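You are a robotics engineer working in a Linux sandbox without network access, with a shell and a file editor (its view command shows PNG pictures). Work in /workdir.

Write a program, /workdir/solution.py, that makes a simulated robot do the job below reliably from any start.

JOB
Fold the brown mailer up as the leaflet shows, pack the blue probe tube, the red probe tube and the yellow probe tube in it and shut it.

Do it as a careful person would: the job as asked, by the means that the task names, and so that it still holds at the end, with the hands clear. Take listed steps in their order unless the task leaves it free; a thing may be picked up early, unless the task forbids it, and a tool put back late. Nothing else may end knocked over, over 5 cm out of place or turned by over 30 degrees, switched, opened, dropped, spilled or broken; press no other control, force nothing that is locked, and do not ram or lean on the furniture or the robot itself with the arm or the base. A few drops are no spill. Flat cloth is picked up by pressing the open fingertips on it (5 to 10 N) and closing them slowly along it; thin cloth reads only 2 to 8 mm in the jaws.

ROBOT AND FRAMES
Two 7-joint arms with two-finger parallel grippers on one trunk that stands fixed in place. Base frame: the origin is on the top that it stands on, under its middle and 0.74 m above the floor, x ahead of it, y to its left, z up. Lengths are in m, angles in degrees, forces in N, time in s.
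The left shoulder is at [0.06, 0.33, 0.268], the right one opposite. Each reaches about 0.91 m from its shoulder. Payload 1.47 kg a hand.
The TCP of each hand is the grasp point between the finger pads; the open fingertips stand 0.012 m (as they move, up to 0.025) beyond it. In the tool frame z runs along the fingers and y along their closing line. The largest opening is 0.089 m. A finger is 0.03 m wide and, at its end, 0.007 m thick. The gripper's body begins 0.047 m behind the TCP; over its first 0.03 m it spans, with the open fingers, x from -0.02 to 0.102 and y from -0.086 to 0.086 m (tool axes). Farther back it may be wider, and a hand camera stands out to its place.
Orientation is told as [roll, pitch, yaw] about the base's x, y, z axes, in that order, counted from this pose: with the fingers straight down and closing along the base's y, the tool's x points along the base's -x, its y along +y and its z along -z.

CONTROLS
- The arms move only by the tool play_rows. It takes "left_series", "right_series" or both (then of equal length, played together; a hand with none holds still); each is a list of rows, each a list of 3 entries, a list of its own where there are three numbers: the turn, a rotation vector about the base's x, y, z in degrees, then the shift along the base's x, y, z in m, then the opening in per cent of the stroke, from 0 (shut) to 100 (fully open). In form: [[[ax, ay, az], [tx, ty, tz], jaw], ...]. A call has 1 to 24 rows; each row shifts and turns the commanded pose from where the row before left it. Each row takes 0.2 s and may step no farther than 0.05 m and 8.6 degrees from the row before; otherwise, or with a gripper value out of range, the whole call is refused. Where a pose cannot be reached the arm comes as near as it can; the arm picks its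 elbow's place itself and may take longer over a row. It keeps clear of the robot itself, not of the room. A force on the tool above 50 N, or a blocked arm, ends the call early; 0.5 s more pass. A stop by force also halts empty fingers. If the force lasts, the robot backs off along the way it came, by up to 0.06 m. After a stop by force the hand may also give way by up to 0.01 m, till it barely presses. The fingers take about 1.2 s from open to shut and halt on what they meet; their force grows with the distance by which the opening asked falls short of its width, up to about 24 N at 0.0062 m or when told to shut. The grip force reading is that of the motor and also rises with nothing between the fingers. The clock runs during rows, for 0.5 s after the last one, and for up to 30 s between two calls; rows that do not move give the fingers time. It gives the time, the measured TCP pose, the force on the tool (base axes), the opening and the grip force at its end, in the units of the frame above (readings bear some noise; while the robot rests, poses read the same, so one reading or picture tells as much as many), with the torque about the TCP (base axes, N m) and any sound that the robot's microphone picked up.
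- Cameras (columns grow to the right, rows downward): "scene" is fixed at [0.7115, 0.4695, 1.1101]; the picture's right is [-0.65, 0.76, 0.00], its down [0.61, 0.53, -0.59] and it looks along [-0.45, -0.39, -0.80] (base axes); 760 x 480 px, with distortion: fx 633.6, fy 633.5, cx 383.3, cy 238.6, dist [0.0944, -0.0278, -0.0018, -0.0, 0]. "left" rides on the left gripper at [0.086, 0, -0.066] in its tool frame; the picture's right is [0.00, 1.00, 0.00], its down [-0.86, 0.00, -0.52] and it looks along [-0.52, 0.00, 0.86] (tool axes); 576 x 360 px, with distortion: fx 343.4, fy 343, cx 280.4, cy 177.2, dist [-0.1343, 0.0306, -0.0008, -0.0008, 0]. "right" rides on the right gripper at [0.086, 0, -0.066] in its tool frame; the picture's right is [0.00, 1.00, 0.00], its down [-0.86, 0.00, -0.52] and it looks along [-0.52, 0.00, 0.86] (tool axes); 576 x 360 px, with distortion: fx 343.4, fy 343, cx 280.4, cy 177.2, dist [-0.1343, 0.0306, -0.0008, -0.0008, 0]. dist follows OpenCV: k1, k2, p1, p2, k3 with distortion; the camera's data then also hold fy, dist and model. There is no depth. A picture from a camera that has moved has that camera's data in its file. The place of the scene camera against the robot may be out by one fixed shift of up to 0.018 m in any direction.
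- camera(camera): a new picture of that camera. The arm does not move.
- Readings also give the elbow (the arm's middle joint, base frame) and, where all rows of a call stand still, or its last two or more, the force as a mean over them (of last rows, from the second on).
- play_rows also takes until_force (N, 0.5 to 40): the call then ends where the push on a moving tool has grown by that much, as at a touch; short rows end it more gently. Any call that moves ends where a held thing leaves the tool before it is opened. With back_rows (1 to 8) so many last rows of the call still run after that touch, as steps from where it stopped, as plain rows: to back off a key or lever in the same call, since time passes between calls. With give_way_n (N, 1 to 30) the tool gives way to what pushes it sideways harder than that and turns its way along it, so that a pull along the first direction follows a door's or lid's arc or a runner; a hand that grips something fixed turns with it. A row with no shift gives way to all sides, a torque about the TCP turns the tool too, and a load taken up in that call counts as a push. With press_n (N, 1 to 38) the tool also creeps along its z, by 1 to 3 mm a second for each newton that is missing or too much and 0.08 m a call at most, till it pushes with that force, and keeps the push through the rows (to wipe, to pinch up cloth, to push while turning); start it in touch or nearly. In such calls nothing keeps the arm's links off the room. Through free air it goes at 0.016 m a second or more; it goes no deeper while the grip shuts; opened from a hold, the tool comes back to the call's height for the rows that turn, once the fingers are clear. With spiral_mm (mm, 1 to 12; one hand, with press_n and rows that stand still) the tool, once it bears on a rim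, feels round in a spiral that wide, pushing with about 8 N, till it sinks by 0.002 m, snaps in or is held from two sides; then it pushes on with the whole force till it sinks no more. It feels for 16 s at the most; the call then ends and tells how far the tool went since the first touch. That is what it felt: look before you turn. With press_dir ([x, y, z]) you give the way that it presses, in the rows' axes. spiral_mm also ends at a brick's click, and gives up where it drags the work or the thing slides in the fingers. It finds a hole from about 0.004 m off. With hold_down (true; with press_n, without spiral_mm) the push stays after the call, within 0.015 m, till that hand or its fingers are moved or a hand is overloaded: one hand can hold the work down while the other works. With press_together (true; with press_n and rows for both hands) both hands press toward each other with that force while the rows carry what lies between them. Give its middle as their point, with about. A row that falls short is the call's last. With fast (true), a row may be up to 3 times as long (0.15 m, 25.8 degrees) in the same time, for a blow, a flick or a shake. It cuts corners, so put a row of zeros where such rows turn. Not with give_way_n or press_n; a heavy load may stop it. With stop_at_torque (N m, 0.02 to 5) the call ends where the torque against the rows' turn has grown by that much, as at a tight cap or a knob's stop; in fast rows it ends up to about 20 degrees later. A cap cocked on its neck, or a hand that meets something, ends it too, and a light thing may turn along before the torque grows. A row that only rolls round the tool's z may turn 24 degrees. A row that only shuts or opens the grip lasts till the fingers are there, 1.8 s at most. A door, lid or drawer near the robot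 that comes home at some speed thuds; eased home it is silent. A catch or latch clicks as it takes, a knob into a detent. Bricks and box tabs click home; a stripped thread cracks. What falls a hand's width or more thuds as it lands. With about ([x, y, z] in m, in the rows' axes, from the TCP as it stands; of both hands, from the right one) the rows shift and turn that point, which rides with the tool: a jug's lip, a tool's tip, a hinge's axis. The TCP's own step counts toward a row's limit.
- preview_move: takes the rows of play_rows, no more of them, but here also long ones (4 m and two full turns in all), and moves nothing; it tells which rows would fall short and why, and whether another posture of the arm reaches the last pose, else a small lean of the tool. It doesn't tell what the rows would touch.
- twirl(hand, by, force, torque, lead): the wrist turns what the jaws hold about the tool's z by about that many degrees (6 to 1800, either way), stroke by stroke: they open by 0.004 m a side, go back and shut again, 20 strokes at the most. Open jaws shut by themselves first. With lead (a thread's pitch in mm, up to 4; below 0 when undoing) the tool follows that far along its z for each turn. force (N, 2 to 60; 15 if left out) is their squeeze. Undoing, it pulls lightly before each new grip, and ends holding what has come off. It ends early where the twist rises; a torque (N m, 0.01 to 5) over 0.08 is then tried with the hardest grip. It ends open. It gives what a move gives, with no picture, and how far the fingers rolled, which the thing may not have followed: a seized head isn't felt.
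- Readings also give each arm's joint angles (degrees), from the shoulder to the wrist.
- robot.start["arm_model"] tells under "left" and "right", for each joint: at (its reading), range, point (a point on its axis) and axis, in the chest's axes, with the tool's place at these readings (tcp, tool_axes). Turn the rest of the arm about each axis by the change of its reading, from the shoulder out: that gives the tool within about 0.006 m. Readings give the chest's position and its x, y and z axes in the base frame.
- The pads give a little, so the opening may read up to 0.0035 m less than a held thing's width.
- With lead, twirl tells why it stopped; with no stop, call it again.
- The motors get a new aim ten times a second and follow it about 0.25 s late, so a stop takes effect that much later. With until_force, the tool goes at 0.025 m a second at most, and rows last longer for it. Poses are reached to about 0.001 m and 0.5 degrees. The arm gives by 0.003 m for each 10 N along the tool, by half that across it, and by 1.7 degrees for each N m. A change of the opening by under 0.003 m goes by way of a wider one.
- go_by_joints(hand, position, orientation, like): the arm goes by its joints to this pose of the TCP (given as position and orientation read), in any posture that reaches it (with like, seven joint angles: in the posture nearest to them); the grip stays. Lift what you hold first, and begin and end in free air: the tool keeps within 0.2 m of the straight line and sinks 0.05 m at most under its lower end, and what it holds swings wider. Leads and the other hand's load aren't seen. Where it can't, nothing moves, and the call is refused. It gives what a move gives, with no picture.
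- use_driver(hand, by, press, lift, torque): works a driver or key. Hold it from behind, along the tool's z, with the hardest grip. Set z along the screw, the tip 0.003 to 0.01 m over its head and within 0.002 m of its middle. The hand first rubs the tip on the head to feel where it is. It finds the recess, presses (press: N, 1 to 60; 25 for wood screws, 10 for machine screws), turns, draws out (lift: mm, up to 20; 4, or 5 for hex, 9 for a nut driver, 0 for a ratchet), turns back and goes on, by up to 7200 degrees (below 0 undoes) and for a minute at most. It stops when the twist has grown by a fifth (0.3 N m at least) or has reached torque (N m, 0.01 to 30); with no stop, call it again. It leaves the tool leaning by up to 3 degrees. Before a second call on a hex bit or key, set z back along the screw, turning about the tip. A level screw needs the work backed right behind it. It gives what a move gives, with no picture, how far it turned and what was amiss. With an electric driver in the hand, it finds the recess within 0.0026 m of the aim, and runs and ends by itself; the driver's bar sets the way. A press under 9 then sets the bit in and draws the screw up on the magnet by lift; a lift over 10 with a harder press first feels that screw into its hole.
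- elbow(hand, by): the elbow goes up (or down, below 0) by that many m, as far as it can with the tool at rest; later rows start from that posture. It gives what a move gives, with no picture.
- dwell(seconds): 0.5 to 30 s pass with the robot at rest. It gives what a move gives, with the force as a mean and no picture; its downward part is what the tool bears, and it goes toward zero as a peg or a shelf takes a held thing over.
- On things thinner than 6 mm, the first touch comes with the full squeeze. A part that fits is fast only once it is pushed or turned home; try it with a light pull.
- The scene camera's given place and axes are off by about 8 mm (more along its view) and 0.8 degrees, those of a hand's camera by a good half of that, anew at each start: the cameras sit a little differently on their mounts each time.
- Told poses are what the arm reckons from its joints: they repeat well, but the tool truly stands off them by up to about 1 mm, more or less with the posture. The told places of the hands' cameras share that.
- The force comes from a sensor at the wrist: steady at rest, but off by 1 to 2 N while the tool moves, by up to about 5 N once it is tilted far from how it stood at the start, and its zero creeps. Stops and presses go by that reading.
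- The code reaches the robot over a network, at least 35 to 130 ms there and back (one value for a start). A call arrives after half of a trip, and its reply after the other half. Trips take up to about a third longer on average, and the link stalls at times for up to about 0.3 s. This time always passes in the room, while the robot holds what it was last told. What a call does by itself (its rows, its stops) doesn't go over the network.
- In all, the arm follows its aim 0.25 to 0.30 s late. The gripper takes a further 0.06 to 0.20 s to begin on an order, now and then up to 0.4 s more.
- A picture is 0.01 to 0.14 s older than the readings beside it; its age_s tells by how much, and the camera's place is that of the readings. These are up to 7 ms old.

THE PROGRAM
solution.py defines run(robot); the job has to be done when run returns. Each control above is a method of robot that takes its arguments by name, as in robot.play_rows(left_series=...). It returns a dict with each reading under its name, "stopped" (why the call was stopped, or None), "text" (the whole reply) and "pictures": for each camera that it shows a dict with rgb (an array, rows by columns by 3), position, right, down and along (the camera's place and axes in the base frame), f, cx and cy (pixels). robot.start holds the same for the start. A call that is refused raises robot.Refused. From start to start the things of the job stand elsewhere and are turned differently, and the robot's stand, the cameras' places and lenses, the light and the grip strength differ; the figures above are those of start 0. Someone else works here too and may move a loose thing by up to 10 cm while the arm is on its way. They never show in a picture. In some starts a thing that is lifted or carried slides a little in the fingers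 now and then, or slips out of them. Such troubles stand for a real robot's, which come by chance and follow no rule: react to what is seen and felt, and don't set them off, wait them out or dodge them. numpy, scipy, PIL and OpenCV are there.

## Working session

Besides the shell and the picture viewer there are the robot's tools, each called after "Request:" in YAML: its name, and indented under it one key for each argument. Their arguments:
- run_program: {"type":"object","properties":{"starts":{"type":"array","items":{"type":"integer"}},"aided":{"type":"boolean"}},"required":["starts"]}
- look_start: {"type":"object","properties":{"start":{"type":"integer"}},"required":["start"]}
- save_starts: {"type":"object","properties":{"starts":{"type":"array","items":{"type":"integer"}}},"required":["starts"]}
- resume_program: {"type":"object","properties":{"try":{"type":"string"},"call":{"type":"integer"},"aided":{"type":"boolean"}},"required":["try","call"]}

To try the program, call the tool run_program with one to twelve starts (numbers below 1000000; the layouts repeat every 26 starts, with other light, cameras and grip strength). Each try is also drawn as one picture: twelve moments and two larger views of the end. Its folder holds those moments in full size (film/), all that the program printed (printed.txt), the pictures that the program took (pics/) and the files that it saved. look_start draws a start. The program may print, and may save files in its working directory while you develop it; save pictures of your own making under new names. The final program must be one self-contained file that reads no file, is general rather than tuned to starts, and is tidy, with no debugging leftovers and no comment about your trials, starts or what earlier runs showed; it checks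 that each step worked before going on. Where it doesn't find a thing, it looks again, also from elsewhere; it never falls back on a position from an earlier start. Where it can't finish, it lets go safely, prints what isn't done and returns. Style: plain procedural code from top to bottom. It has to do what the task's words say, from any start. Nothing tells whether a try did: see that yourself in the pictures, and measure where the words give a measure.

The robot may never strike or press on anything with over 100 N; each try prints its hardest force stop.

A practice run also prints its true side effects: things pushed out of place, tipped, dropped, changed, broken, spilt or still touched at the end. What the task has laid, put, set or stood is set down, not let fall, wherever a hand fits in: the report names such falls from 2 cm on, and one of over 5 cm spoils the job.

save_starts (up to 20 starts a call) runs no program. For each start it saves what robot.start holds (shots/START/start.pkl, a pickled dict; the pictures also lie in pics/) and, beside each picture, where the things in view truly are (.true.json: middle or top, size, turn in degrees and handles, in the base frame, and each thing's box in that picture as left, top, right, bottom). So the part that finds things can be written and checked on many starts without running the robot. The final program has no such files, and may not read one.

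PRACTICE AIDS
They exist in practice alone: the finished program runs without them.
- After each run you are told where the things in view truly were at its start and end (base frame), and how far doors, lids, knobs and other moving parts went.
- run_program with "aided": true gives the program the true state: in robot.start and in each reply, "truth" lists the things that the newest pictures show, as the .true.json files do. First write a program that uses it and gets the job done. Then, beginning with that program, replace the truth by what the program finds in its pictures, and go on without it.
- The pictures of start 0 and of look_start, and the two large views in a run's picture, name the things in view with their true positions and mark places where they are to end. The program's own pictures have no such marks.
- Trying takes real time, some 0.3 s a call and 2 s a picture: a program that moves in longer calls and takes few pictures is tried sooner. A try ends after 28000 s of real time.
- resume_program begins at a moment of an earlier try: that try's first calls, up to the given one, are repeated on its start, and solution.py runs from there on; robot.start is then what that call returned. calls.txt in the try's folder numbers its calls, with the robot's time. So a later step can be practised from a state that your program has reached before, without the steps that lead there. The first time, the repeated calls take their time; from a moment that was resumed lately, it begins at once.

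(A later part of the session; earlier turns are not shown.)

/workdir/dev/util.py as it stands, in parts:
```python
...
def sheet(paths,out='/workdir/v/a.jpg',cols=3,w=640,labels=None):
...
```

Request:
resume_program:
  try: "runs/018_start5"
  call: 35
  aided: true

```text
start 5: the program ran to its end; ended at 140 s after 55 calls; force stops 1, the hardest at 55 N; side effects: mailer is still touched; mailer right dust is still touched; mailer left dust is still touched; mailer right back ear is still touched; picture: runs/019_start5/film.png
truly, at the start (base frame, m): brown mailer middle [0.27, 0.134, 0.002], turned 90.0 degrees; blue probe tube middle [0.093, -0.12, 0.009], turned -179.0 degrees; red probe tube middle [0.178, -0.173, 0.009], turned 173.0 degrees; yellow probe tube middle [0.231, -0.255, 0.009], turned 178.0 degrees; brown mailer front wall middle [0.348, 0.133, 0.002], turned to -0.0 degrees (shut 90.0, open 0.0); brown mailer left front ear middle [0.347, -0.004, 0.002], turned to -0.0 degrees (shut 90.0, open 0.0); brown mailer right front ear middle [0.347, 0.271, 0.002], turned to -0.0 degrees (shut 90.0, open 0.0); brown mailer left outer wall middle [0.27, -0.015, 0.002], turned to -0.0 degrees (shut 90.0, open 0.0); brown mailer left wall top middle [0.27, -0.048, 0.002], turned to 0.0 degrees (shut 90.0, open 0.0); brown mailer left inner wall middle [0.27, -0.08, 0.002], turned to 0.0 degrees (shut 90.0, open 0.0); brown mailer right outer wall middle [0.27, 0.283, 0.002], turned to -0.0 degrees (shut 90.0, open 0.0); brown mailer back wall middle [0.191, 0.134, 0.002], turned to -0.0 degrees (shut 90.0, open 0.0); brown mailer left back ear middle [0.193, -0.004, 0.002], turned to 0.0 degrees (shut 90.0, open 0.0);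 brown mailer right wall top middle [0.27, 0.315, 0.002], turned to 0.0 degrees (shut 90.0, open 0.0); brown mailer right inner wall middle [0.27, 0.347, 0.002], turned to 0.0 degrees (shut 90.0, open 0.0); brown mailer lid middle [0.115, 0.134, 0.002], turned to -0.0 degrees (shut 90.0, open 0.0)
truly, at the end (base frame, m): brown mailer middle [0.227, 0.129, 0.002], turned -25.0 degrees; blue probe tube middle [0.093, -0.12, 0.009], turned -179.0 degrees; brown mailer inside top [0.229, 0.132, 0.004], turned -25.0 degrees; red probe tube middle [0.178, -0.173, 0.009], turned 173.0 degrees; yellow probe tube middle [0.231, -0.255, 0.009], turned 178.0 degrees; brown mailer right back ear middle [0.381, 0.141, 0.016], turned to -28.9 degrees (shut 90.0, open 0.0); brown mailer back wall middle [0.256, 0.192, 0.024], turned to 46.1 degrees (shut 90.0, open 0.0); brown mailer front wall middle [0.202, 0.074, 0.029], turned to 66.6 degrees (shut 90.0, open 0.0); brown mailer right outer wall middle [0.363, 0.066, 0.003], turned to 0.0 degrees (shut 90.0, open 0.0); brown mailer right wall top middle [0.392, 0.053, 0.003], turned to 0.8 degrees (shut 90.0, open 0.0); brown mailer lid middle [0.278, 0.24, 0.079], turned to 0.8 degrees (shut 90.0, open 0.0); brown mailer right inner wall middle [0.421, 0.039, 0.004], turned to -0.0 degrees (shut 90.0, open 0.0); brown mailer left back ear middle [0.131, 0.248, 0.021], turned to -0.5 degrees (shut 90.0, open 0.0); brown mailer left outer wall middle [0.092, 0.191, 0.002], turned to 0.3 degrees (shut 90.0, open 0.0); brown mailer left front ear middle [0.077, 0.131, 0.027], turned to -0.7 degrees (shut 90.0, open 0.0); brown mailer right front ear middle [0.312, 0.045, 0.037], turned to 101.0 degrees (shut 90.0, open 0.0)
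truly, parts that move: brown mailer front wall turns from 90 (shut) to 0 (open) degrees: -0 at the start, -0 to 139 on the way, 66.6 at the end; brown mailer left front ear turns from 90 (shut) to 0 (open) degrees: -0 at the start, -8.6 to -0 on the way, -0.7 at the end; brown mailer right front ear turns from 90 (shut) to 0 (open) degrees: -0 at the start, -8.6 to 172 on the way, 101 at the end; brown mailer left outer wall turns from 90 (shut) to 0 (open) degrees: -0 at the start, -0 to 0.3 on the way, 0.3 at the end; brown mailer left wall top turns from 90 (shut) to 0 (open) degrees: 0 at the start, 0 to 0 on the way, 0 at the end; brown mailer left inner wall turns from 90 (shut) to 0 (open) degrees: 0 at the start, 0 to 0 on the way, -0 at the end; brown mailer right outer wall turns from 90 (shut) to 0 (open) degrees: -0 at the start, -0.2 to 0.2 on the way, 0 at the end; brown mailer back wall turns from 90 (shut) to 0 (open) degrees: -0 at the start, -0.1 to 141.8 on the way, 46.1 at the end
88, 0.1244, 0.0492] F[2.2, -1.0, -0.2] o0.0 
     M [0.267, 0.154, 0.001] yaw 1.0 tilt 0, bw=80, fw=92, rfe=90 F [2.2, -1.0, -0.2] [-2.1, -2.6, 20.2]
[117.7]  l:[0.3747, 0.1309, 0.0483] F[0.7, 0.4, 0.3] o0.0 
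     M [0.267, 0.154, 0.001] yaw 1.0 tilt 0, bw=80, fw=81, rfe=138 F [0.7, 0.4, 0.3] [-2.1, -2.8, 20.0]
[120.8]  l:[0.352, 0.1128, 0.0487] F[0.1, 0.8, 0.1] o0.0 
     M [0.267, 0.154, 0.001] yaw 1.0 tilt 0, bw=80, fw=67, rfe=172 F [0.1, 0.8, 0.1] [-2.0, -2.3, 19.9]
[122.7]  l:[0.348, 0.106, 0.0491] F[0.4, 1.4, 0.6] o0.0 
     M [0.267, 0.154, 0.001] yaw 1.0 tilt 0, bw=80, fw=56, rfe=172 F [0.4, 1.4, 0.6] [-2.0, -2.6, 19.9]
[128.8]  l:[0.3845, 0.1319, 0.1384] F[-0.5, -0.4, -0.6] o0.0 
     M [0.267, 0.154, 0.001] yaw 1.0 tilt 0, bw=80, fw=66, rfe=101 F [-0.5, -0.4, -0.6] [-2.0, -2.6, 19.9]
[131.0]  l:[0.4949, 0.148, 0.1504] F[-0.2, -0.3, -0.2] o0.0 
[132.8]  l:[0.4176, 0.2354, 0.0482] F[10.0, 8.4, 7.3] o0.0 
[134.7]  l:[0.4277, 0.186, 0.0469] F[9.7, 5.4, 4.9] o0.0 
     M [0.256, 0.136, 0.002] yaw -16.0 tilt 0, bw=44, fw=66, rbe=-26 F [9.7, 5.4, 4.9] [-5.5, -4.3, 17.5]
[136.5]  l:[0.4144, 0.1649, 0.0469] F[14.6, 2.5, 3.4] o0.0 
     M [0.241, 0.13, 0.002] yaw -22.0 tilt 0, bw=45, fw=66, rbe=-32 F [14.6, 2.5, 3.4] [-9.1, -5.7, 21.0]
[138.4]  l:[0.3999, 0.1562, 0.0495] F[39.7, -12.7, -4.0] o0.0 
     M [0.226, 0.13, 0.002] yaw -24.0 tilt 0, bw=48, fw=67, rbe=-29 F [39.7, -12.7, -4.0] [-9.2, -1.6, 19.0]
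[139.8]  l:[0.4018, 0.1548, 0.05] F[7.8, -4.7, -3.3] o0.0 ['stopped in row 4 (left hand): the force on the tool passed its limit at 55 N (the readings are from ']
['time_s: 139.8', 'left_position: [0.4018, 0.1548, 0.05]', 'left_orientation: [-2.6, -32.4, 137.0]', 'left_contact_force: [7.8, -4.7, -3.3]', 'left_opening: 0.0', 'left_joint angles: [-21.5, 44.1, 61.1, 113.5, -39.8, 84.8, 18.3]', 'left_elbow: [0.2831, 0.3689, 0.4608]', 'right_position: [0.2156, 0.1492, 0.028]', 'right_orientation: [0.8, 0.2, 0.4]', 'right_contact_force: [0.2, -1.3, 3.0]', 'right_opening: 0.0', 'right_joint angles: [68.1, 24.3, 3.8, 121.5, -2.1, 33.6, -107.1]', 'right_elbow: [0.1199, -0.173, 0.5141]', "left joints allow a turn about the tool's z of: [210.0, -170.0]", 'stops so far: 1, the hardest at 55 N', 'stopped in row 4 (left hand): the force on the tool passed its limit at 55 N (the readings are from after the stop); the commanded pose is now the measured one']
     M [0.227, 0.129, 0.002] yaw -25.0 tilt 0, bw=46, fw=67, rbe=-29, rfe=101 F [7.8, -4.7, -3.3] [0.2, -1.3, 3.0]
```

```bash
cd /workdir; ls; ls dev runs; cat dev/lib0.py; cat dev/lib1.py
```

```text
dev
last.sh
mk.sh
pics
runs
shots
solution.py
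start0
v
dev:
e1.py
e10.py
e11.py
e2.py
e3.py
e4.py
e5.py
e6.py
e7.py
e8.py
e9.py
g1.py
ik.py
kin.py
lib0.py
lib1.py
o1.py
o2.py
t1.py
util.py

runs:
003_start5
004_start5
005_start5
006_start5
007_start5
008_start5
009_start5
010_start5
011_start5
012_start5
013_start3
014_start5
015_start5
016_start5
017_start5
018_start5
019_start5
import numpy as np, cv2
from scipy.spatial.transform import Rotation as Rot, Slerp
R0=np.array([[-1.,0,0],[0,1,0],[0,0,-1]])
def ori(r,p,y): return Rot.from_euler('xyz',[r,p,y],degrees=True).as_matrix()@R0
def eul(R): return Rot.from_matrix(R@R0.T).as_euler('xyz',degrees=True)
def rot(ax,deg): 
    ax=np.array(ax,float); return Rot.from_rotvec(ax/np.linalg.norm(ax)*np.radians(deg)).as_matrix()
def frame(z,x):
    z=np.array(z,float); z/=np.linalg.norm(z); x=np.array(x,float); x-=z*(x@z); x/=np.linalg.norm(x)
    return np.stack([x,np.cross(z,x),z],1)
S={}
def init(robot):
    S['robot']=robot; S['r']=robot.start
    for h in ('left','right'):
        sync(h); S[h+'j']=100*robot.start[h+'_opening']/0.0888
        S[h+'j']=0 if S[h+'j']<5 else min(100,S[h+'j'])
def sync(h):
    S[h]=(np.array(S['r'][h+'_position']),ori(*S['r'][h+'_orientation']))
def note(r,tag=''):
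    S['r']=r
    ex=[l for l in r['text'].split('\n') if not l.startswith(('left_','right_','chest','time_s','truth'))]
    if ex or not S.get('q'): print(f"[{r['time_s']}] {tag}",*[f"{h[0]}:{r[h+'_position']} {r[h+'_orientation']} F{r[h+'_contact_force']} o{r[h+'_opening']}" for h in S.get('hs',('left','right'))],ex if ex else '')
def rows_of(h,way,step,ang):
    p,R=S[h]; j=S[h+'j']; out=[]
    for w in way:
        p2,R2=np.array(w[0],float),w[1]; j2=w[2] if len(w)>2 else j
        rv=Rot.from_matrix(R2@R.T).as_rotvec(degrees=True)
        out.append((p2-p,rv,j2,max(1,int(np.ceil(max(np.linalg.norm(p2-p)/step,np.linalg.norm(rv)/ang))))))
        p,R,j=p2,R2,j2
    return out,(p,R),j
def move(left=None,right=None,step=0.03,ang=8,tag='',**kw):
    ways={h:w for h,w in (('left',left),('right',right)) if w}
    S['hs']=tuple(ways)
    seg={h:rows_of(h,w,step,ang) for h,w in ways.items()}
    n=max(len(w) for w in ways.values()); rows={h:[] for h in ways}
    for i in range(n):
        k=max(seg[h][0][i][3] for h in ways if i<len(seg[h][0]))
        for h in ways:
            dp,rv,j,_=seg[h][0][i] if i<len(seg[h][0]) else (np.zeros(3),np.zeros(3),seg[h][2],1)
            rows[h]+=[[(rv/k).tolist(),(dp/k).tolist(),float(j)]]*k
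    N=len(next(iter(rows.values())))
    for a in range(0,N,24):
        r=S['robot'].play_rows(**{h+'_series':rows[h][a:a+24] for h in ways},**kw)
        note(r,tag)
        if 'short' in r['text'] or 'out of reach' in r['text']: r['stopped']='short'
        if r['stopped']: break
    for h in ways:
        S[h]=seg[h][1]; S[h+'j']=seg[h][2]
        if r['stopped'] or 'press_n' in kw: sync(h)
    return r
def jaw(h,j):
    S['q']=1; r=move(**{h:[(*S[h],j)]},tag='jaw'); S['q']=0; return r
def go(h,p,R,like=None):
    kw={'like':list(like)} if like is not None else {}
    S['hs']=(h,)
    r=S['robot'].go_by_joints(hand=h,position=list(map(float,p)),orientation=eul(R).tolist(),**kw)
    note(r,'go'); print('   q',r[h+'_joint angles'],'elbow',r[h+'_elbow'])
    S[h]=(np.array(p,float),R)
    if r['stopped']: sync(h)
    return r
def state(r=None):
    r=r or S['r']; out=[]
    for t in r.get('truth',[]):
        n=t['name'].replace('brown mailer','').strip()
        if 'now' in t: out.append(f"{n}={t['now']:.0f}")
        elif n=='': out.append(f"M {t['centre']} yaw {t['yaw']} tilt {t.get('tilt')}")
    print('    ',', '.join(sorted(out)))
def snap(c):
    r=S['robot'].camera(camera=c); state(r); return r
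def tipz(j):
    # how far the finger ends stand beyond the TCP
    y=0.0888*j/200+0.026-0.035
    return np.sqrt(0.055**2-y*y)-0.042+0.012
def note(r,tag=''):
    S['r']=r
    ex=[l[:110] for l in r['text'].split('\n') if not l.startswith(('left_','right_','chest','time_s','truth','left joints al','right joints al'))]
    if ex or not S.get('q'): print(f"[{r['time_s']}] {tag}",*[f"{h[0]}:{r[h+'_position']} {r[h+'_orientation']} F{r[h+'_contact_force']} o{r[h+'_opening']}" for h in S.get('hs',('left','right'))],ex if ex else '')
def state(r=None):
    r=r or S['r']; out=[]
    for t in r.get('truth',[]):
        n=t['name'].replace('brown mailer','').strip()
        if 'now' in t:
            if abs(t['now'])>=0.5: out.append(f"{n}={t['now']:.0f}")
        elif n=='': out.append(f"M {t['centre']} yaw {t['yaw']} tilt {t.get('tilt')}")
    print('    ',', '.join(sorted(out)))
Z=np.array([0,0,1.])
def tbox(r=None):
    r=r or S['r']
    for t in r['truth']:
        if t['name']=='brown mailer':
            a=np.radians(t['yaw']); V=np.array([np.cos(a),np.sin(a),0])
            return np.array([*t['centre'][:2],0.0015]),np.cross(V,Z),V
def note(r,tag=''):
    S['r']=r
    ex=[l[:100] for l in r['text'].split('\n') if not l.startswith(('left_','right_','chest','time_s','truth','left joints al','right joints al','stops so far','hardest press'))]
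    ex=[l for l in ex if 'as much as was asked' not in l and 'changed by as much' not in l]
    if ex or not S.get('q'): print(f"[{r['time_s']}] {tag}",*[f"{h[0]}:{r[h+'_position']} F{r[h+'_contact_force']} o{r[h+'_opening']}" for h in S.get('hs',('left','right'))],ex if ex else '')
def state(r=None):
    r=r or S['r']; out=[]
    for t in r.get('truth',[]):
        n=t['name'].replace('brown mailer','').strip()
        if 'now' in t:
            if abs(t['now'])>=1.5: out.append(''.join(w[0] for w in n.split())+f"={t['now']:.0f}")
        elif n=='': out.append(f"M {t['centre']} yaw {t['yaw']} tilt {t.get('tilt')}")
    print('    ',', '.join(sorted(out)),'F',S['r']['left_contact_force'],S['r']['right_contact_force'])
def press(h,q,R,j,f):
    tz=tipz(j); p=q-R[:,2]*tz
    move(**{h:[(p+Z*0.015,R,j)]})
    move(**{h:[(p-Z*0.008,R)]},step=0.004,until_force=3)
    print('touch',S['r'][h+'_position'],S['r'][h+'_contact_force'],p)
    move(**{h:[(S[h][0]-Z*0.0003*(f-3),R)]},step=0.004)
B={}
def setbox(C,U,V): B['C']=np.array([C[0],C[1],0.]); B['M']=np.stack([U,V,Z],1)
def P(u,v,z): return B['C']+B['M']@np.array([u,v,z])/1000
def T(back,cam): return frame(-B['M']@np.array(back,float),B['M']@np.array(cam,float))
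def lean(az,tilt):
    a,t=np.radians(az),np.radians(tilt); return [np.cos(a)*np.sin(t),np.sin(a)*np.sin(t),np.cos(t)]
def tip(p,R,j=0,x=0,y=0): return (p-R@[x/1000,y/1000,tipz(j)],R,j)
def cs(a): return np.cos(np.radians(a)),np.sin(np.radians(a))
def up(h,z=0.12): return move(**{h:[(np.r_[S[h][0][:2],z],S[h][1])]})
def hold(h,q,R,j,f,x=0):
    p=tip(q,R,j,x)[0]
    move(**{h:[(p+Z*0.03,R,j),(p+Z*0.006,R,j)]})
    move(**{h:[(p-Z*0.008,R)]},step=0.004,until_force=2)
    return move(**{h:[S[h]]*5},press_n=f,hold_down=True,press_dir=[0,0,-1])
def info(h): print('   q',S['r'][h+'_joint angles'],'elbow',S['r'][h+'_elbow'])
def up(h,z=0.12):
    p=np.r_[S[h][0][:2],z]; R=S[h][1]
    r=move(**{h:[(p,R)]})
    if r['stopped']: r=move(**{h:[(p,R)]})
def place(x,y,yaw):
    c,s=cs(yaw); setbox([x,y],np.array([s,-c,0]),np.array([c,s,0]))
def drag(h,poses,f=12):
    p,R=S[h]; l=B['M'].T@(p-B['C']); Rl=B['M'].T@R; way=[]
    for q in poses:
        place(*q); way.append((B['C']+B['M']@l,B['M']@Rl))
    return move(**{h:way},step=0.015,ang=6,press_n=f,press_dir=[0,0,-1])
def wall_push(H,sg,L,v,R,a,el):
    c,s=cs(a); ce,se=cs(max(a,el))
    return tip(P(sg*(H+L*c+1.5*s-11*ce),v,1.5+L*s-1.5*c-11*se),R,0,-16)
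_move=move
def move(*a,ok=False,**kw):
    r=_move(*a,**kw)
    t=r['text']
    if r['stopped'] and 'held thing left' in t and 'until_force' not in kw:
        kw={k:(v[-1:] if k in ('left','right') else v) for k,v in kw.items()}; return _move(*a,**kw)
    if (r['stopped'] and not ok and 'until_force' not in kw) or 'leant' in t or 'passed its limit' in t:
        print([l for l in t.split('\n') if not l.startswith(('truth','chest','left_f','right_f','left_g','right_g'))]); snap('scene'); raise SystemExit
    return r
def carry(h,poses,**kw):
    p,R=S[h]; l=B['M'].T@(p-B['C']); Rl=B['M'].T@R; way=[]
    for q in poses:
        place(*q); way.append((B['C']+B['M']@l,B['M']@Rl))
    return move(**{h:way},step=0.02,ang=8,**kw)
```

```bash
cd /workdir; cat dev/ik.py; cat dev/e9.py; cat dev/e11.py; cat last.sh mk.sh; cat dev/util.py
```

```text
LO=np.array([-175,-116,-175,-3,-175,-95,-175.]); HI=np.array([175,118,175,181,175,178,175.])
PT=np.array([[0.06,0,0.268],[0.06,0,0.268],[0.06,0,0.5611],[0.1125,0,0.5611],[0.0351,0,0.9035],[0.0351,0,0.9035],[-0.041,0,1.0005]])
def fk(h,q):
    s=1 if h=='left' else -1
    R=np.eye(3); t=np.zeros(3); P=[];A=[]
    for i in range(7):
        p=PT[i]+[0,0.33*s,0]; c,n=np.cos(np.radians(q[i])),np.sin(np.radians(q[i]))
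        if i%2: a=np.array([0,1.,0]); M=np.array([[c,0,n],[0,1,0],[-n,0,c]])
        else: a=np.array([0,0,-s*1.]); n*=-s; M=np.array([[c,-n,0],[n,c,0],[0,0,1]])
        P.append(R@p+t);A.append(R@a)
        t=t+R@(p-M@p); R=R@M
    return R@np.array([-0.041,0.33*s,1.1503])+t,R@np.diag([-1.,-1,1]),np.array(P),np.array(A)
def ik(h,p,R,q0,pref=None,it=60):
    q=np.array(q0,float)
    for k in range(it):
        t,T,P,A=fk(h,q)
        e=np.r_[p-t,0.2*Rot.from_matrix(R@T.T).as_rotvec()]
        J=np.r_[np.cross(A,t-P).T,0.2*A.T]
        Ji=J.T@np.linalg.inv(J@J.T+1e-5*np.eye(6))
        dq=np.degrees(Ji@e)
        if pref is not None and k<it-8:
            dq+=(np.eye(7)-Ji@J)@(0.3*np.array([1,1,1,0,1,0,0])*(pref-q))
        dq*=min(1,15/max(1e-9,np.abs(dq).max()))
        q=np.clip(q+dq,LO+2,HI-2)
        if np.abs(dq).max()<0.02: break
    return q,np.linalg.norm(e)
def posture(h,p,R):
    s=1 if h=='left' else -1
    w=p-R[:,2]*0.25
    az=-s*np.degrees(np.arctan2(w[1]-0.33*s,w[0]-0.06))
    best=None
    for q7 in (-120,0,120):
        pref=np.array([az,0,0,110,0,70,q7])
        q,e=ik(h,p,R,pref,pref)
        c=e*1e4+abs(q[2])+abs(q[4])+abs(q[0]-az)
        if best is None or c<best[0]: best=(c,q,e)
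    return best[1],best[2]
def gop(h,p,R):
    q,e=posture(h,np.array(p,float),R); print('   like',np.round(q),round(e,4))
    return go(h,p,R,np.round(q,1).tolist())
def run(robot):
    init(robot); S['q']=1
    setbox(*tbox()); edge=0.35
    Rh=T([0,0,1],[-1,0,0]); R=T(lean(0,42),[1,0,0])
    gop('left',P(180,25,120),R)
    gop('right',P(-30,0,100),Rh); jaw('left',0)
    hold('right',P(-30,0,3),Rh,100,22)
    front=lambda a:wall_push(49,1,58.5,25,R,a,48)
    p=front(-4)[0]
    move(left=[(p+[0.03,0,0.05],R,0),(p+[0.03,0,0],R,0),front(-4)])
    move(left=[front(a) for a in np.linspace(0,150,24)]); snap('left')
    robot.dwell(seconds=8)
    move(left=[front(a) for a in np.linspace(140,60,6)]+[(np.array([0.55,0.25,0.15]),R)]); snap('left')
    setbox(*tbox()); up('right',0.12); S['q']=0
    Rp=T([0,0,1],[0,1,0])
    move(right=[(P(52,40,120),Rp,50),(P(52,40,45),Rp,50)]); robot.elbow(hand='right',by=0.3); jaw('right',0); snap('left'); info('right')
    carry('right',[(edge-0.075,0.16,90)]); snap('left')
    for a in (90,45,0,-45):
        carry('right',[(edge-0.085,0.16,b) for b in np.linspace(a,a-45,7)]); snap('left'); info('right')
        note(robot.elbow(hand='right',by=0.3)); info('right')
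    snap('scene')
    jaw('right',50); snap('left')
    setbox(*tbox())
    up('right',0.12)
    Rh=T(lean(90,25),[0,1,0])
    move(right=[(P(14,190,120),Rh)]); info('right')
    hold('right',P(14,172,3),Rh,45,22,x=16)
    R=T(lean(180,38),[-1,0,0])
    back=lambda a:wall_push(49,-1,207,20,R,a,52)
    p=back(-4)[0]
    move(left=[(p+[0.03,0,0.05],R,0),(p+[0.03,0,0],R,0),back(-4)]); info('left')
    for a0,a1 in ((0,15),(15,40),(40,90),(90,120),(120,140),(140,155)):
        move(left=[back(a) for a in np.linspace(a0,a1,8)]); snap('left')
    snap('scene'); info('left')
    move(left=[back(a) for a in np.linspace(140,65,12)]); snap('left'); snap('scene')
def ear(h,sv,su,R,top=175,wall=80,z=24,rho=30,chunks=((-12,45),(45,90),(90,135),(135,175),(175,190))):
    Rl=B['M'].T@R
    pts=np.array([[x,y,0] for x in(-16,16) for y in(-7,7)]+[[x,y,-d] for x in(-16,16) for y in(-13,13) for d in (10,24)])@Rl.T
    def pose(a):
        c,s=cs(a); e=np.array([-su*s,sv*c,0]); n=np.array([su*c,sv*s,0])
        H=np.array([su*(49+(z+8)/np.tan(np.radians(wall))),sv*116,z])
        k=pts[np.argmin(pts@n)]
        q=H+e*rho+n*(1.5-k@n)
        return tip(P(*q),R,0)
    p=pose(-15)[0]
    move(**{h:[(p-R[:,2]*0.09,R,0),pose(-15)]})
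    for a0,a1 in chunks:
        move(**{h:[pose(a) for a in np.linspace(a0,a1,6)]}); snap(h)
    S['robot'].dwell(seconds=3)
    move(**{h:[pose(a) for a in np.linspace(a1,120,6)]+[(pose(120)[0]-R[:,2]*0.09,R)]}); snap(h)
def run(robot):
    init(robot); S['q']=1
    setbox(*tbox(snap('scene'))); edge=0.35
    Rh=T(lean(90,25),[0,1,0])
    move(right=[(P(20,190,120),Rh,35)])
    hold('right',P(20,174,3),Rh,35,22,x=16)
    R=T(lean(180,38),[-1,0,0])
    back=lambda a:wall_push(49,-1,np.interp(a,[95,125],[207,58]),20,R,a,52)
    p=back(-4)[0]
    move(left=[(p+[0.03,0,0.05],R,0),(p+[0.03,0,0],R,0),back(-4)])
    for a0,a1 in ((0,95),(95,125),(125,152)):
        move(left=[back(a) for a in np.linspace(a0,a1,12)]); snap('left')
    robot.dwell(seconds=8)
    move(left=[wall_push(49,-1,58,20,R,a,52) for a in np.linspace(140,100,4)]+[(P(-200,20,100),R)]); snap('left')
    up('right',0.14); setbox(*tbox(snap('scene')))
    Rp=T([0,0,1],[0,1,0])
    move(right=[(P(52,40,140),Rp,40),(P(52,40,45),Rp,40)]); jaw('right',0)
    carry('right',[(edge-0.085,0.15,b) for b in np.linspace(-90,0,13)]); jaw('right',40); up('right',0.13)
    setbox(*tbox(snap('left')))
    Rh=T([0,0,1],[0,-1,0])
    gop('right',P(5,-45,130),Rh); jaw('right',0)
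    Re=T([0,0,1],[0,1,0])
    move(left=[(np.array([0.52,0.25,0.2]),Re),(P(65,150,150),Re)])
    hold('right',P(5,-45,3),Rh,0,20); snap('scene')
    ear('left',1,1,Re,wall=81)
    Re=T(lean(45,35),lean(45,90))
    move(left=[(P(0,230,150),Re)])
    ear('left',1,-1,Re,wall=80); snap('scene')
#!/bin/bash
# last.sh [n pics] [cols] [w]
cd /workdir; d=$(ls -d runs/* | sort -V | tail -1); echo $d; cut -c1-250 $d/printed.txt | tail -${4:-80}; cd dev; python3 -c "
from util import *
f=sorted([x for x in glob.glob('../$d/pics/*.png') if not os.path.basename(x).startswith('000')])
if f: sheet(f[-${1:-9}:],cols=${2:-3},w=${3:-576})"
#!/bin/bash
cd /workdir; cat "$@" > solution.py
import numpy as np, json, cv2, pickle, glob, os
from PIL import Image, ImageDraw
def load(path):
    c=json.load(open(path.replace('.png','.json')))
    for k in ('position','right','down','along','dist'): c[k]=np.array(c[k],float)
    c['rgb']=np.array(Image.open(path).convert('RGB'))
    return c
def proj(c,P):
    d=np.asarray(P,float)-c['position']
    z=d@c['along']; x=d@c['right']/z; y=d@c['down']/z
    k1,k2,p1,p2,k3=c['dist']; r=x*x+y*y; g=1+k1*r+k2*r*r+k3*r**3
    xd=x*g+2*p1*x*y+p2*(r+2*x*x); yd=y*g+p1*(r+2*y*y)+2*p2*x*y
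    return np.stack([c['f']*xd+c['cx'],c['fy']*yd+c['cy']],-1)
def ortho(c,x0,x1,y0,y1,z,res):
    xs=np.arange(x1,x0,-res); ys=np.arange(y1,y0,-res)
    X,Y=np.meshgrid(xs,ys,indexing='ij')
    uv=proj(c,np.stack([X,Y,0*X+z],-1)).astype(np.float32)
    return cv2.remap(c['rgb'],uv[...,0],uv[...,1],cv2.INTER_CUBIC)
def sheet(paths,out='/workdir/v/a.jpg',cols=3,w=640,labels=None):
    ims=[Image.open(p).convert('RGB') if isinstance(p,str) else Image.fromarray(p) for p in paths]
    h=int(w*ims[0].height/ims[0].width); rows=(len(ims)+cols-1)//cols
    S=Image.new('RGB',(w*cols,h*rows))
    for i,a in enumerate(ims):
        a=a.resize((w,h),Image.LANCZOS)
        t=labels[i] if labels else (os.path.basename(paths[i]) if isinstance(paths[i],str) else str(i))
        ImageDraw.Draw(a).text((4,2),t,fill='yellow',font_size=16)
        S.paste(a,(w*(i%cols),h*(i//cols)))
    S.save(out,quality=88)
```

```bash
cd /workdir; cat runs/019_start5/printed.txt | cut -c1-220 | tail -80; cat runs/019_start5/calls.txt | cut -c1-150 | tail -70
```

```text
     M [0.262, 0.155, 0.002] yaw -90.0 tilt 0, fw=82 F [0.3, 0.0, -0.1] [-0.7, 0.1, -0.2]
     M [0.258, 0.159, 0.003] yaw -89.0 tilt 0, bw=86, fw=82, l=10, rwt=2, tf=4 F [1.3, 0.3, 0.0] [-2.9, -5.2, 23.1]
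     M [0.258, 0.159, 0.002] yaw -89.0 tilt 0, bw=118, fw=82, rwt=2 F [2.9, -0.4, 3.3] [-3.0, -4.3, 22.3]
     M [0.258, 0.159, 0.002] yaw -89.0 tilt 0, bw=140, fw=82, lbe=-5, rbe=-6, rwt=2 F [4.4, 1.0, 14.3] [-2.9, -4.0, 21.9]
     M [0.258, 0.159, 0.002] yaw -89.0 tilt 0, bw=83, fw=82, rwt=2 F [0.1, -0.2, -0.1] [-3.1, -3.7, 22.0]
[86.2]  r:[0.2426, -0.0135, 0.0463] F[-0.2, -0.6, -0.2] o0.0307 ['stopped in row 3 (right hand): the held thing left the tool; the commanded pose is now the measured ']
     M [0.258, 0.159, 0.002] yaw -89.0 tilt 0, bw=83, fw=82 F [0.4, -0.1, -0.3] [-0.4, -0.4, -0.6]
[95.0]  r:[0.3051, 0.0987, 0.045] F[-0.1, -0.5, 0.2] o0.0029 
[97.6]  r:[0.3046, 0.0978, 0.13] F[-0.7, -0.5, -0.2] o0.036 
     M [0.265, 0.148, 0.002] yaw 0.0 tilt 0, bw=80, fw=82 F [0.0, 0.1, -0.1] [-0.7, -0.5, -0.2]
   like [  71.   12.   -0.  119.    0.   49. -109.] 0.0
[101.7] go r:[0.2202, 0.143, 0.1301] F[-0.4, -0.4, -0.4] o0.036 
   q [66.6, 12.4, 4.9, 118.5, -1.7, 49.2, -107.3] elbow [0.101, -0.2229, 0.543]
[106.3]  l:[0.4143, 0.0831, 0.1499] F[-0.2, -0.1, -0.4] o0.0 
[107.7]  r:[0.22, 0.1428, 0.0332] F[-0.4, -0.2, 0.4] o0.0 
[109.0]  r:[0.2201, 0.1427, 0.0274] F[-0.5, -0.2, 0.4] o0.0 
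[110.6]  r:[0.2206, 0.1457, 0.0272] F[-2.3, -6.5, 20.7] o0.0 
     M [0.266, 0.151, 0.001] yaw 0.0 tilt 0, bw=80, fw=82 F [-0.4, 0.1, 0.1] [-2.3, -6.5, 20.7]
[112.1]  l:[0.4047, 0.069, 0.0482] F[-0.4, -0.1, 0.0] o0.0 
[113.9]  l:[0.4173, 0.0994, 0.0485] F[-0.6, -2.1, -0.7] o0.0 
     M [0.267, 0.153, 0.002] yaw 1.0 tilt 0, bw=80, fw=92, rfe=16 F [-0.6, -2.1, -0.7] [-1.7, -3.9, 19.4]
[115.8]  l:[0.3988, 0.1244, 0.0492] F[2.2, -1.0, -0.2] o0.0 
     M [0.267, 0.154, 0.001] yaw 1.0 tilt 0, bw=80, fw=92, rfe=90 F [2.2, -1.0, -0.2] [-2.1, -2.6, 20.2]
[117.7]  l:[0.3747, 0.1309, 0.0483] F[0.7, 0.4, 0.3] o0.0 
     M [0.267, 0.154, 0.001] yaw 1.0 tilt 0, bw=80, fw=81, rfe=138 F [0.7, 0.4, 0.3] [-2.1, -2.8, 20.0]
[120.8]  l:[0.352, 0.1128, 0.0487] F[0.1, 0.8, 0.1] o0.0 
     M [0.267, 0.154, 0.001] yaw 1.0 tilt 0, bw=80, fw=67, rfe=172 F [0.1, 0.8, 0.1] [-2.0, -2.3, 19.9]
[122.7]  l:[0.348, 0.106, 0.0491] F[0.4, 1.4, 0.6] o0.0 
     M [0.267, 0.154, 0.001] yaw 1.0 tilt 0, bw=80, fw=56, rfe=172 F [0.4, 1.4, 0.6] [-2.0, -2.6, 19.9]
[128.8]  l:[0.3845, 0.1319, 0.1384] F[-0.5, -0.4, -0.6] o0.0 
     M [0.267, 0.154, 0.001] yaw 1.0 tilt 0, bw=80, fw=66, rfe=101 F [-0.5, -0.4, -0.6] [-2.0, -2.6, 19.9]
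[131.0]  l:[0.4949, 0.148, 0.1504] F[-0.2, -0.3, -0.2] o0.0 
[132.8]  l:[0.4176, 0.2354, 0.0482] F[10.0, 8.4, 7.3] o0.0 
[134.7]  l:[0.4277, 0.186, 0.0469] F[9.7, 5.4, 4.9] o0.0 
     M [0.256, 0.136, 0.002] yaw -16.0 tilt 0, bw=44, fw=66, rbe=-26 F [9.7, 5.4, 4.9] [-5.5, -4.3, 17.5]
[136.5]  l:[0.4144, 0.1649, 0.0469] F[14.6, 2.5, 3.4] o0.0 
     M [0.241, 0.13, 0.002] yaw -22.0 tilt 0, bw=45, fw=66, rbe=-32 F [14.6, 2.5, 3.4] [-9.1, -5.7, 21.0]
[138.4]  l:[0.3999, 0.1562, 0.0495] F[39.7, -12.7, -4.0] o0.0 
     M [0.226, 0.13, 0.002] yaw -24.0 tilt 0, bw=48, fw=67, rbe=-29 F [39.7, -12.7, -4.0] [-9.2, -1.6, 19.0]
[139.8]  l:[0.4018, 0.1548, 0.05] F[7.8, -4.7, -3.3] o0.0 ['stopped in row 4 (left hand): the force on the tool passed its limit at 55 N (the readings are from ']
['time_s: 139.8', 'left_position: [0.4018, 0.1548, 0.05]', 'left_orientation: [-2.6, -32.4, 137.0]', 'left_contact_force: [7.8, -4.7, -3.3]', 'left_opening: 0.0', 'left_joint angles: [-21.5, 44.1, 61.1, 113.5, -39.8, 84.
     M [0.227, 0.129, 0.002] yaw -25.0 tilt 0, bw=46, fw=67, rbe=-29, rfe=101 F [7.8, -4.7, -3.3] [0.2, -1.3, 3.0]
21 42.1 s camera
22 43.0 s elbow
23 45.0 s play_rows
24 45.1 s camera
25 46.2 s elbow
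26 48.2 s play_rows
27 48.3 s camera
28 49.2 s elbow
29 51.2 s play_rows
30 51.2 s camera
31 52.1 s elbow
32 52.2 s camera
33 53.6 s play_rows
34 53.7 s camera
35 54.9 s play_rows
36 55.0 s camera
37 56.8 s play_rows
38 58.2 s play_rows
39 59.6 s play_rows
40 61.2 s play_rows
41 63.8 s play_rows
42 68.0 s play_rows
43 68.0 s camera
44 71.1 s play_rows
45 71.1 s camera
46 74.1 s play_rows
47 74.2 s camera
48 82.8 s dwell
49 85.2 s play_rows
50 85.2 s camera
51 86.2 s play_rows
52 87.7 s play_rows
53 87.8 s camera
54 90.2 s play_rows
55 91.8 s play_rows
56 95.0 s play_rows
57 96.2 s play_rows
58 97.6 s play_rows
59 97.7 s camera
60 101.7 s go_by_joints
61 103.1 s play_rows
62 106.3 s play_rows
63 107.7 s play_rows
64 109.0 s play_rows
65 110.6 s play_rows
66 110.7 s camera
67 112.1 s play_rows
68 113.9 s play_rows
69 113.9 s camera
70 115.8 s play_rows
71 115.8 s camera
72 117.7 s play_rows
73 117.7 s camera
74 120.8 s play_rows
75 120.9 s camera
76 122.7 s play_rows
77 122.8 s camera
78 126.4 s dwell
79 128.8 s play_rows
80 128.8 s camera
81 131.0 s play_rows
82 132.8 s play_rows
83 134.7 s play_rows
84 134.7 s camera
85 136.5 s play_rows
86 136.6 s camera
87 138.4 s play_rows
88 138.5 s camera
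89 139.8 s play_rows
90 139.8 s camera
```

```bash
cd /workdir; ls runs/019_start5 runs/019_start5/pics runs/019_start5/film; cd dev; python3 -c "
from util import *
f=sorted([x for x in glob.glob('../runs/019_start5/pics/*.png')])
print(f)
sheet(f[-9:],cols=3,w=576)"; cat ../start0/pics/000_scene.true.json 2>/dev/null | head -c 3000; ls ../shots/5 ../shots/5/pics
```

```text
runs/019_start5:
calls.txt
film
film.png
pics
printed.txt
solution.py

runs/019_start5/film:
00_0s.png
01_12s.png
02_28s.png
03_42s.png
04_54s.png
05_61s.png
06_83s.png
07_95s.png
08_108s.png
09_118s.png
10_135s.png
11_140s.png

runs/019_start5/pics:
045_scene.json
045_scene.png
054_left.json
054_left.png
056_left.json
056_left.png
059_left.json
059_left.png
063_left.json
063_left.png
066_scene.json
066_scene.png
073_left.json
073_left.png
082_scene.json
082_scene.png
085_left.json
085_left.png
087_left.json
087_left.png
090_left.json
090_left.png
092_left.json
092_left.png
094_left.json
094_left.png
098_left.json
098_left.png
103_left.json
103_left.png
105_left.json
105_left.png
107_left.json
107_left.png
109_scene.json
109_scene.png
['../runs/019_start5/pics/045_scene.png', '../runs/019_start5/pics/054_left.png', '../runs/019_start5/pics/056_left.png', '../runs/019_start5/pics/059_left.png', '../runs/019_start5/pics/063_left.png', '../runs/019_start5/pics/066_scene.png', '../runs/019_start5/pics/073_left.png', '../runs/019_start5/pics/082_scene.png', '../runs/019_start5/pics/085_left.png', '../runs/019_start5/pics/087_left.png', '../runs/019_start5/pics/090_left.png', '../runs/019_start5/pics/092_left.png', '../runs/019_start5/pics/094_left.png', '../runs/019_start5/pics/098_left.png', '../runs/019_start5/pics/103_left.png', '../runs/019_start5/pics/105_left.png', '../runs/019_start5/pics/107_left.png',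 '../runs/019_start5/pics/109_scene.png']
../shots/5:
pics
start.pkl

../shots/5/pics:
000_left.json
000_left.png
000_left.true.json
000_right.json
000_right.png
000_right.true.json
000_scene.json
000_scene.png
000_scene.true.json
```

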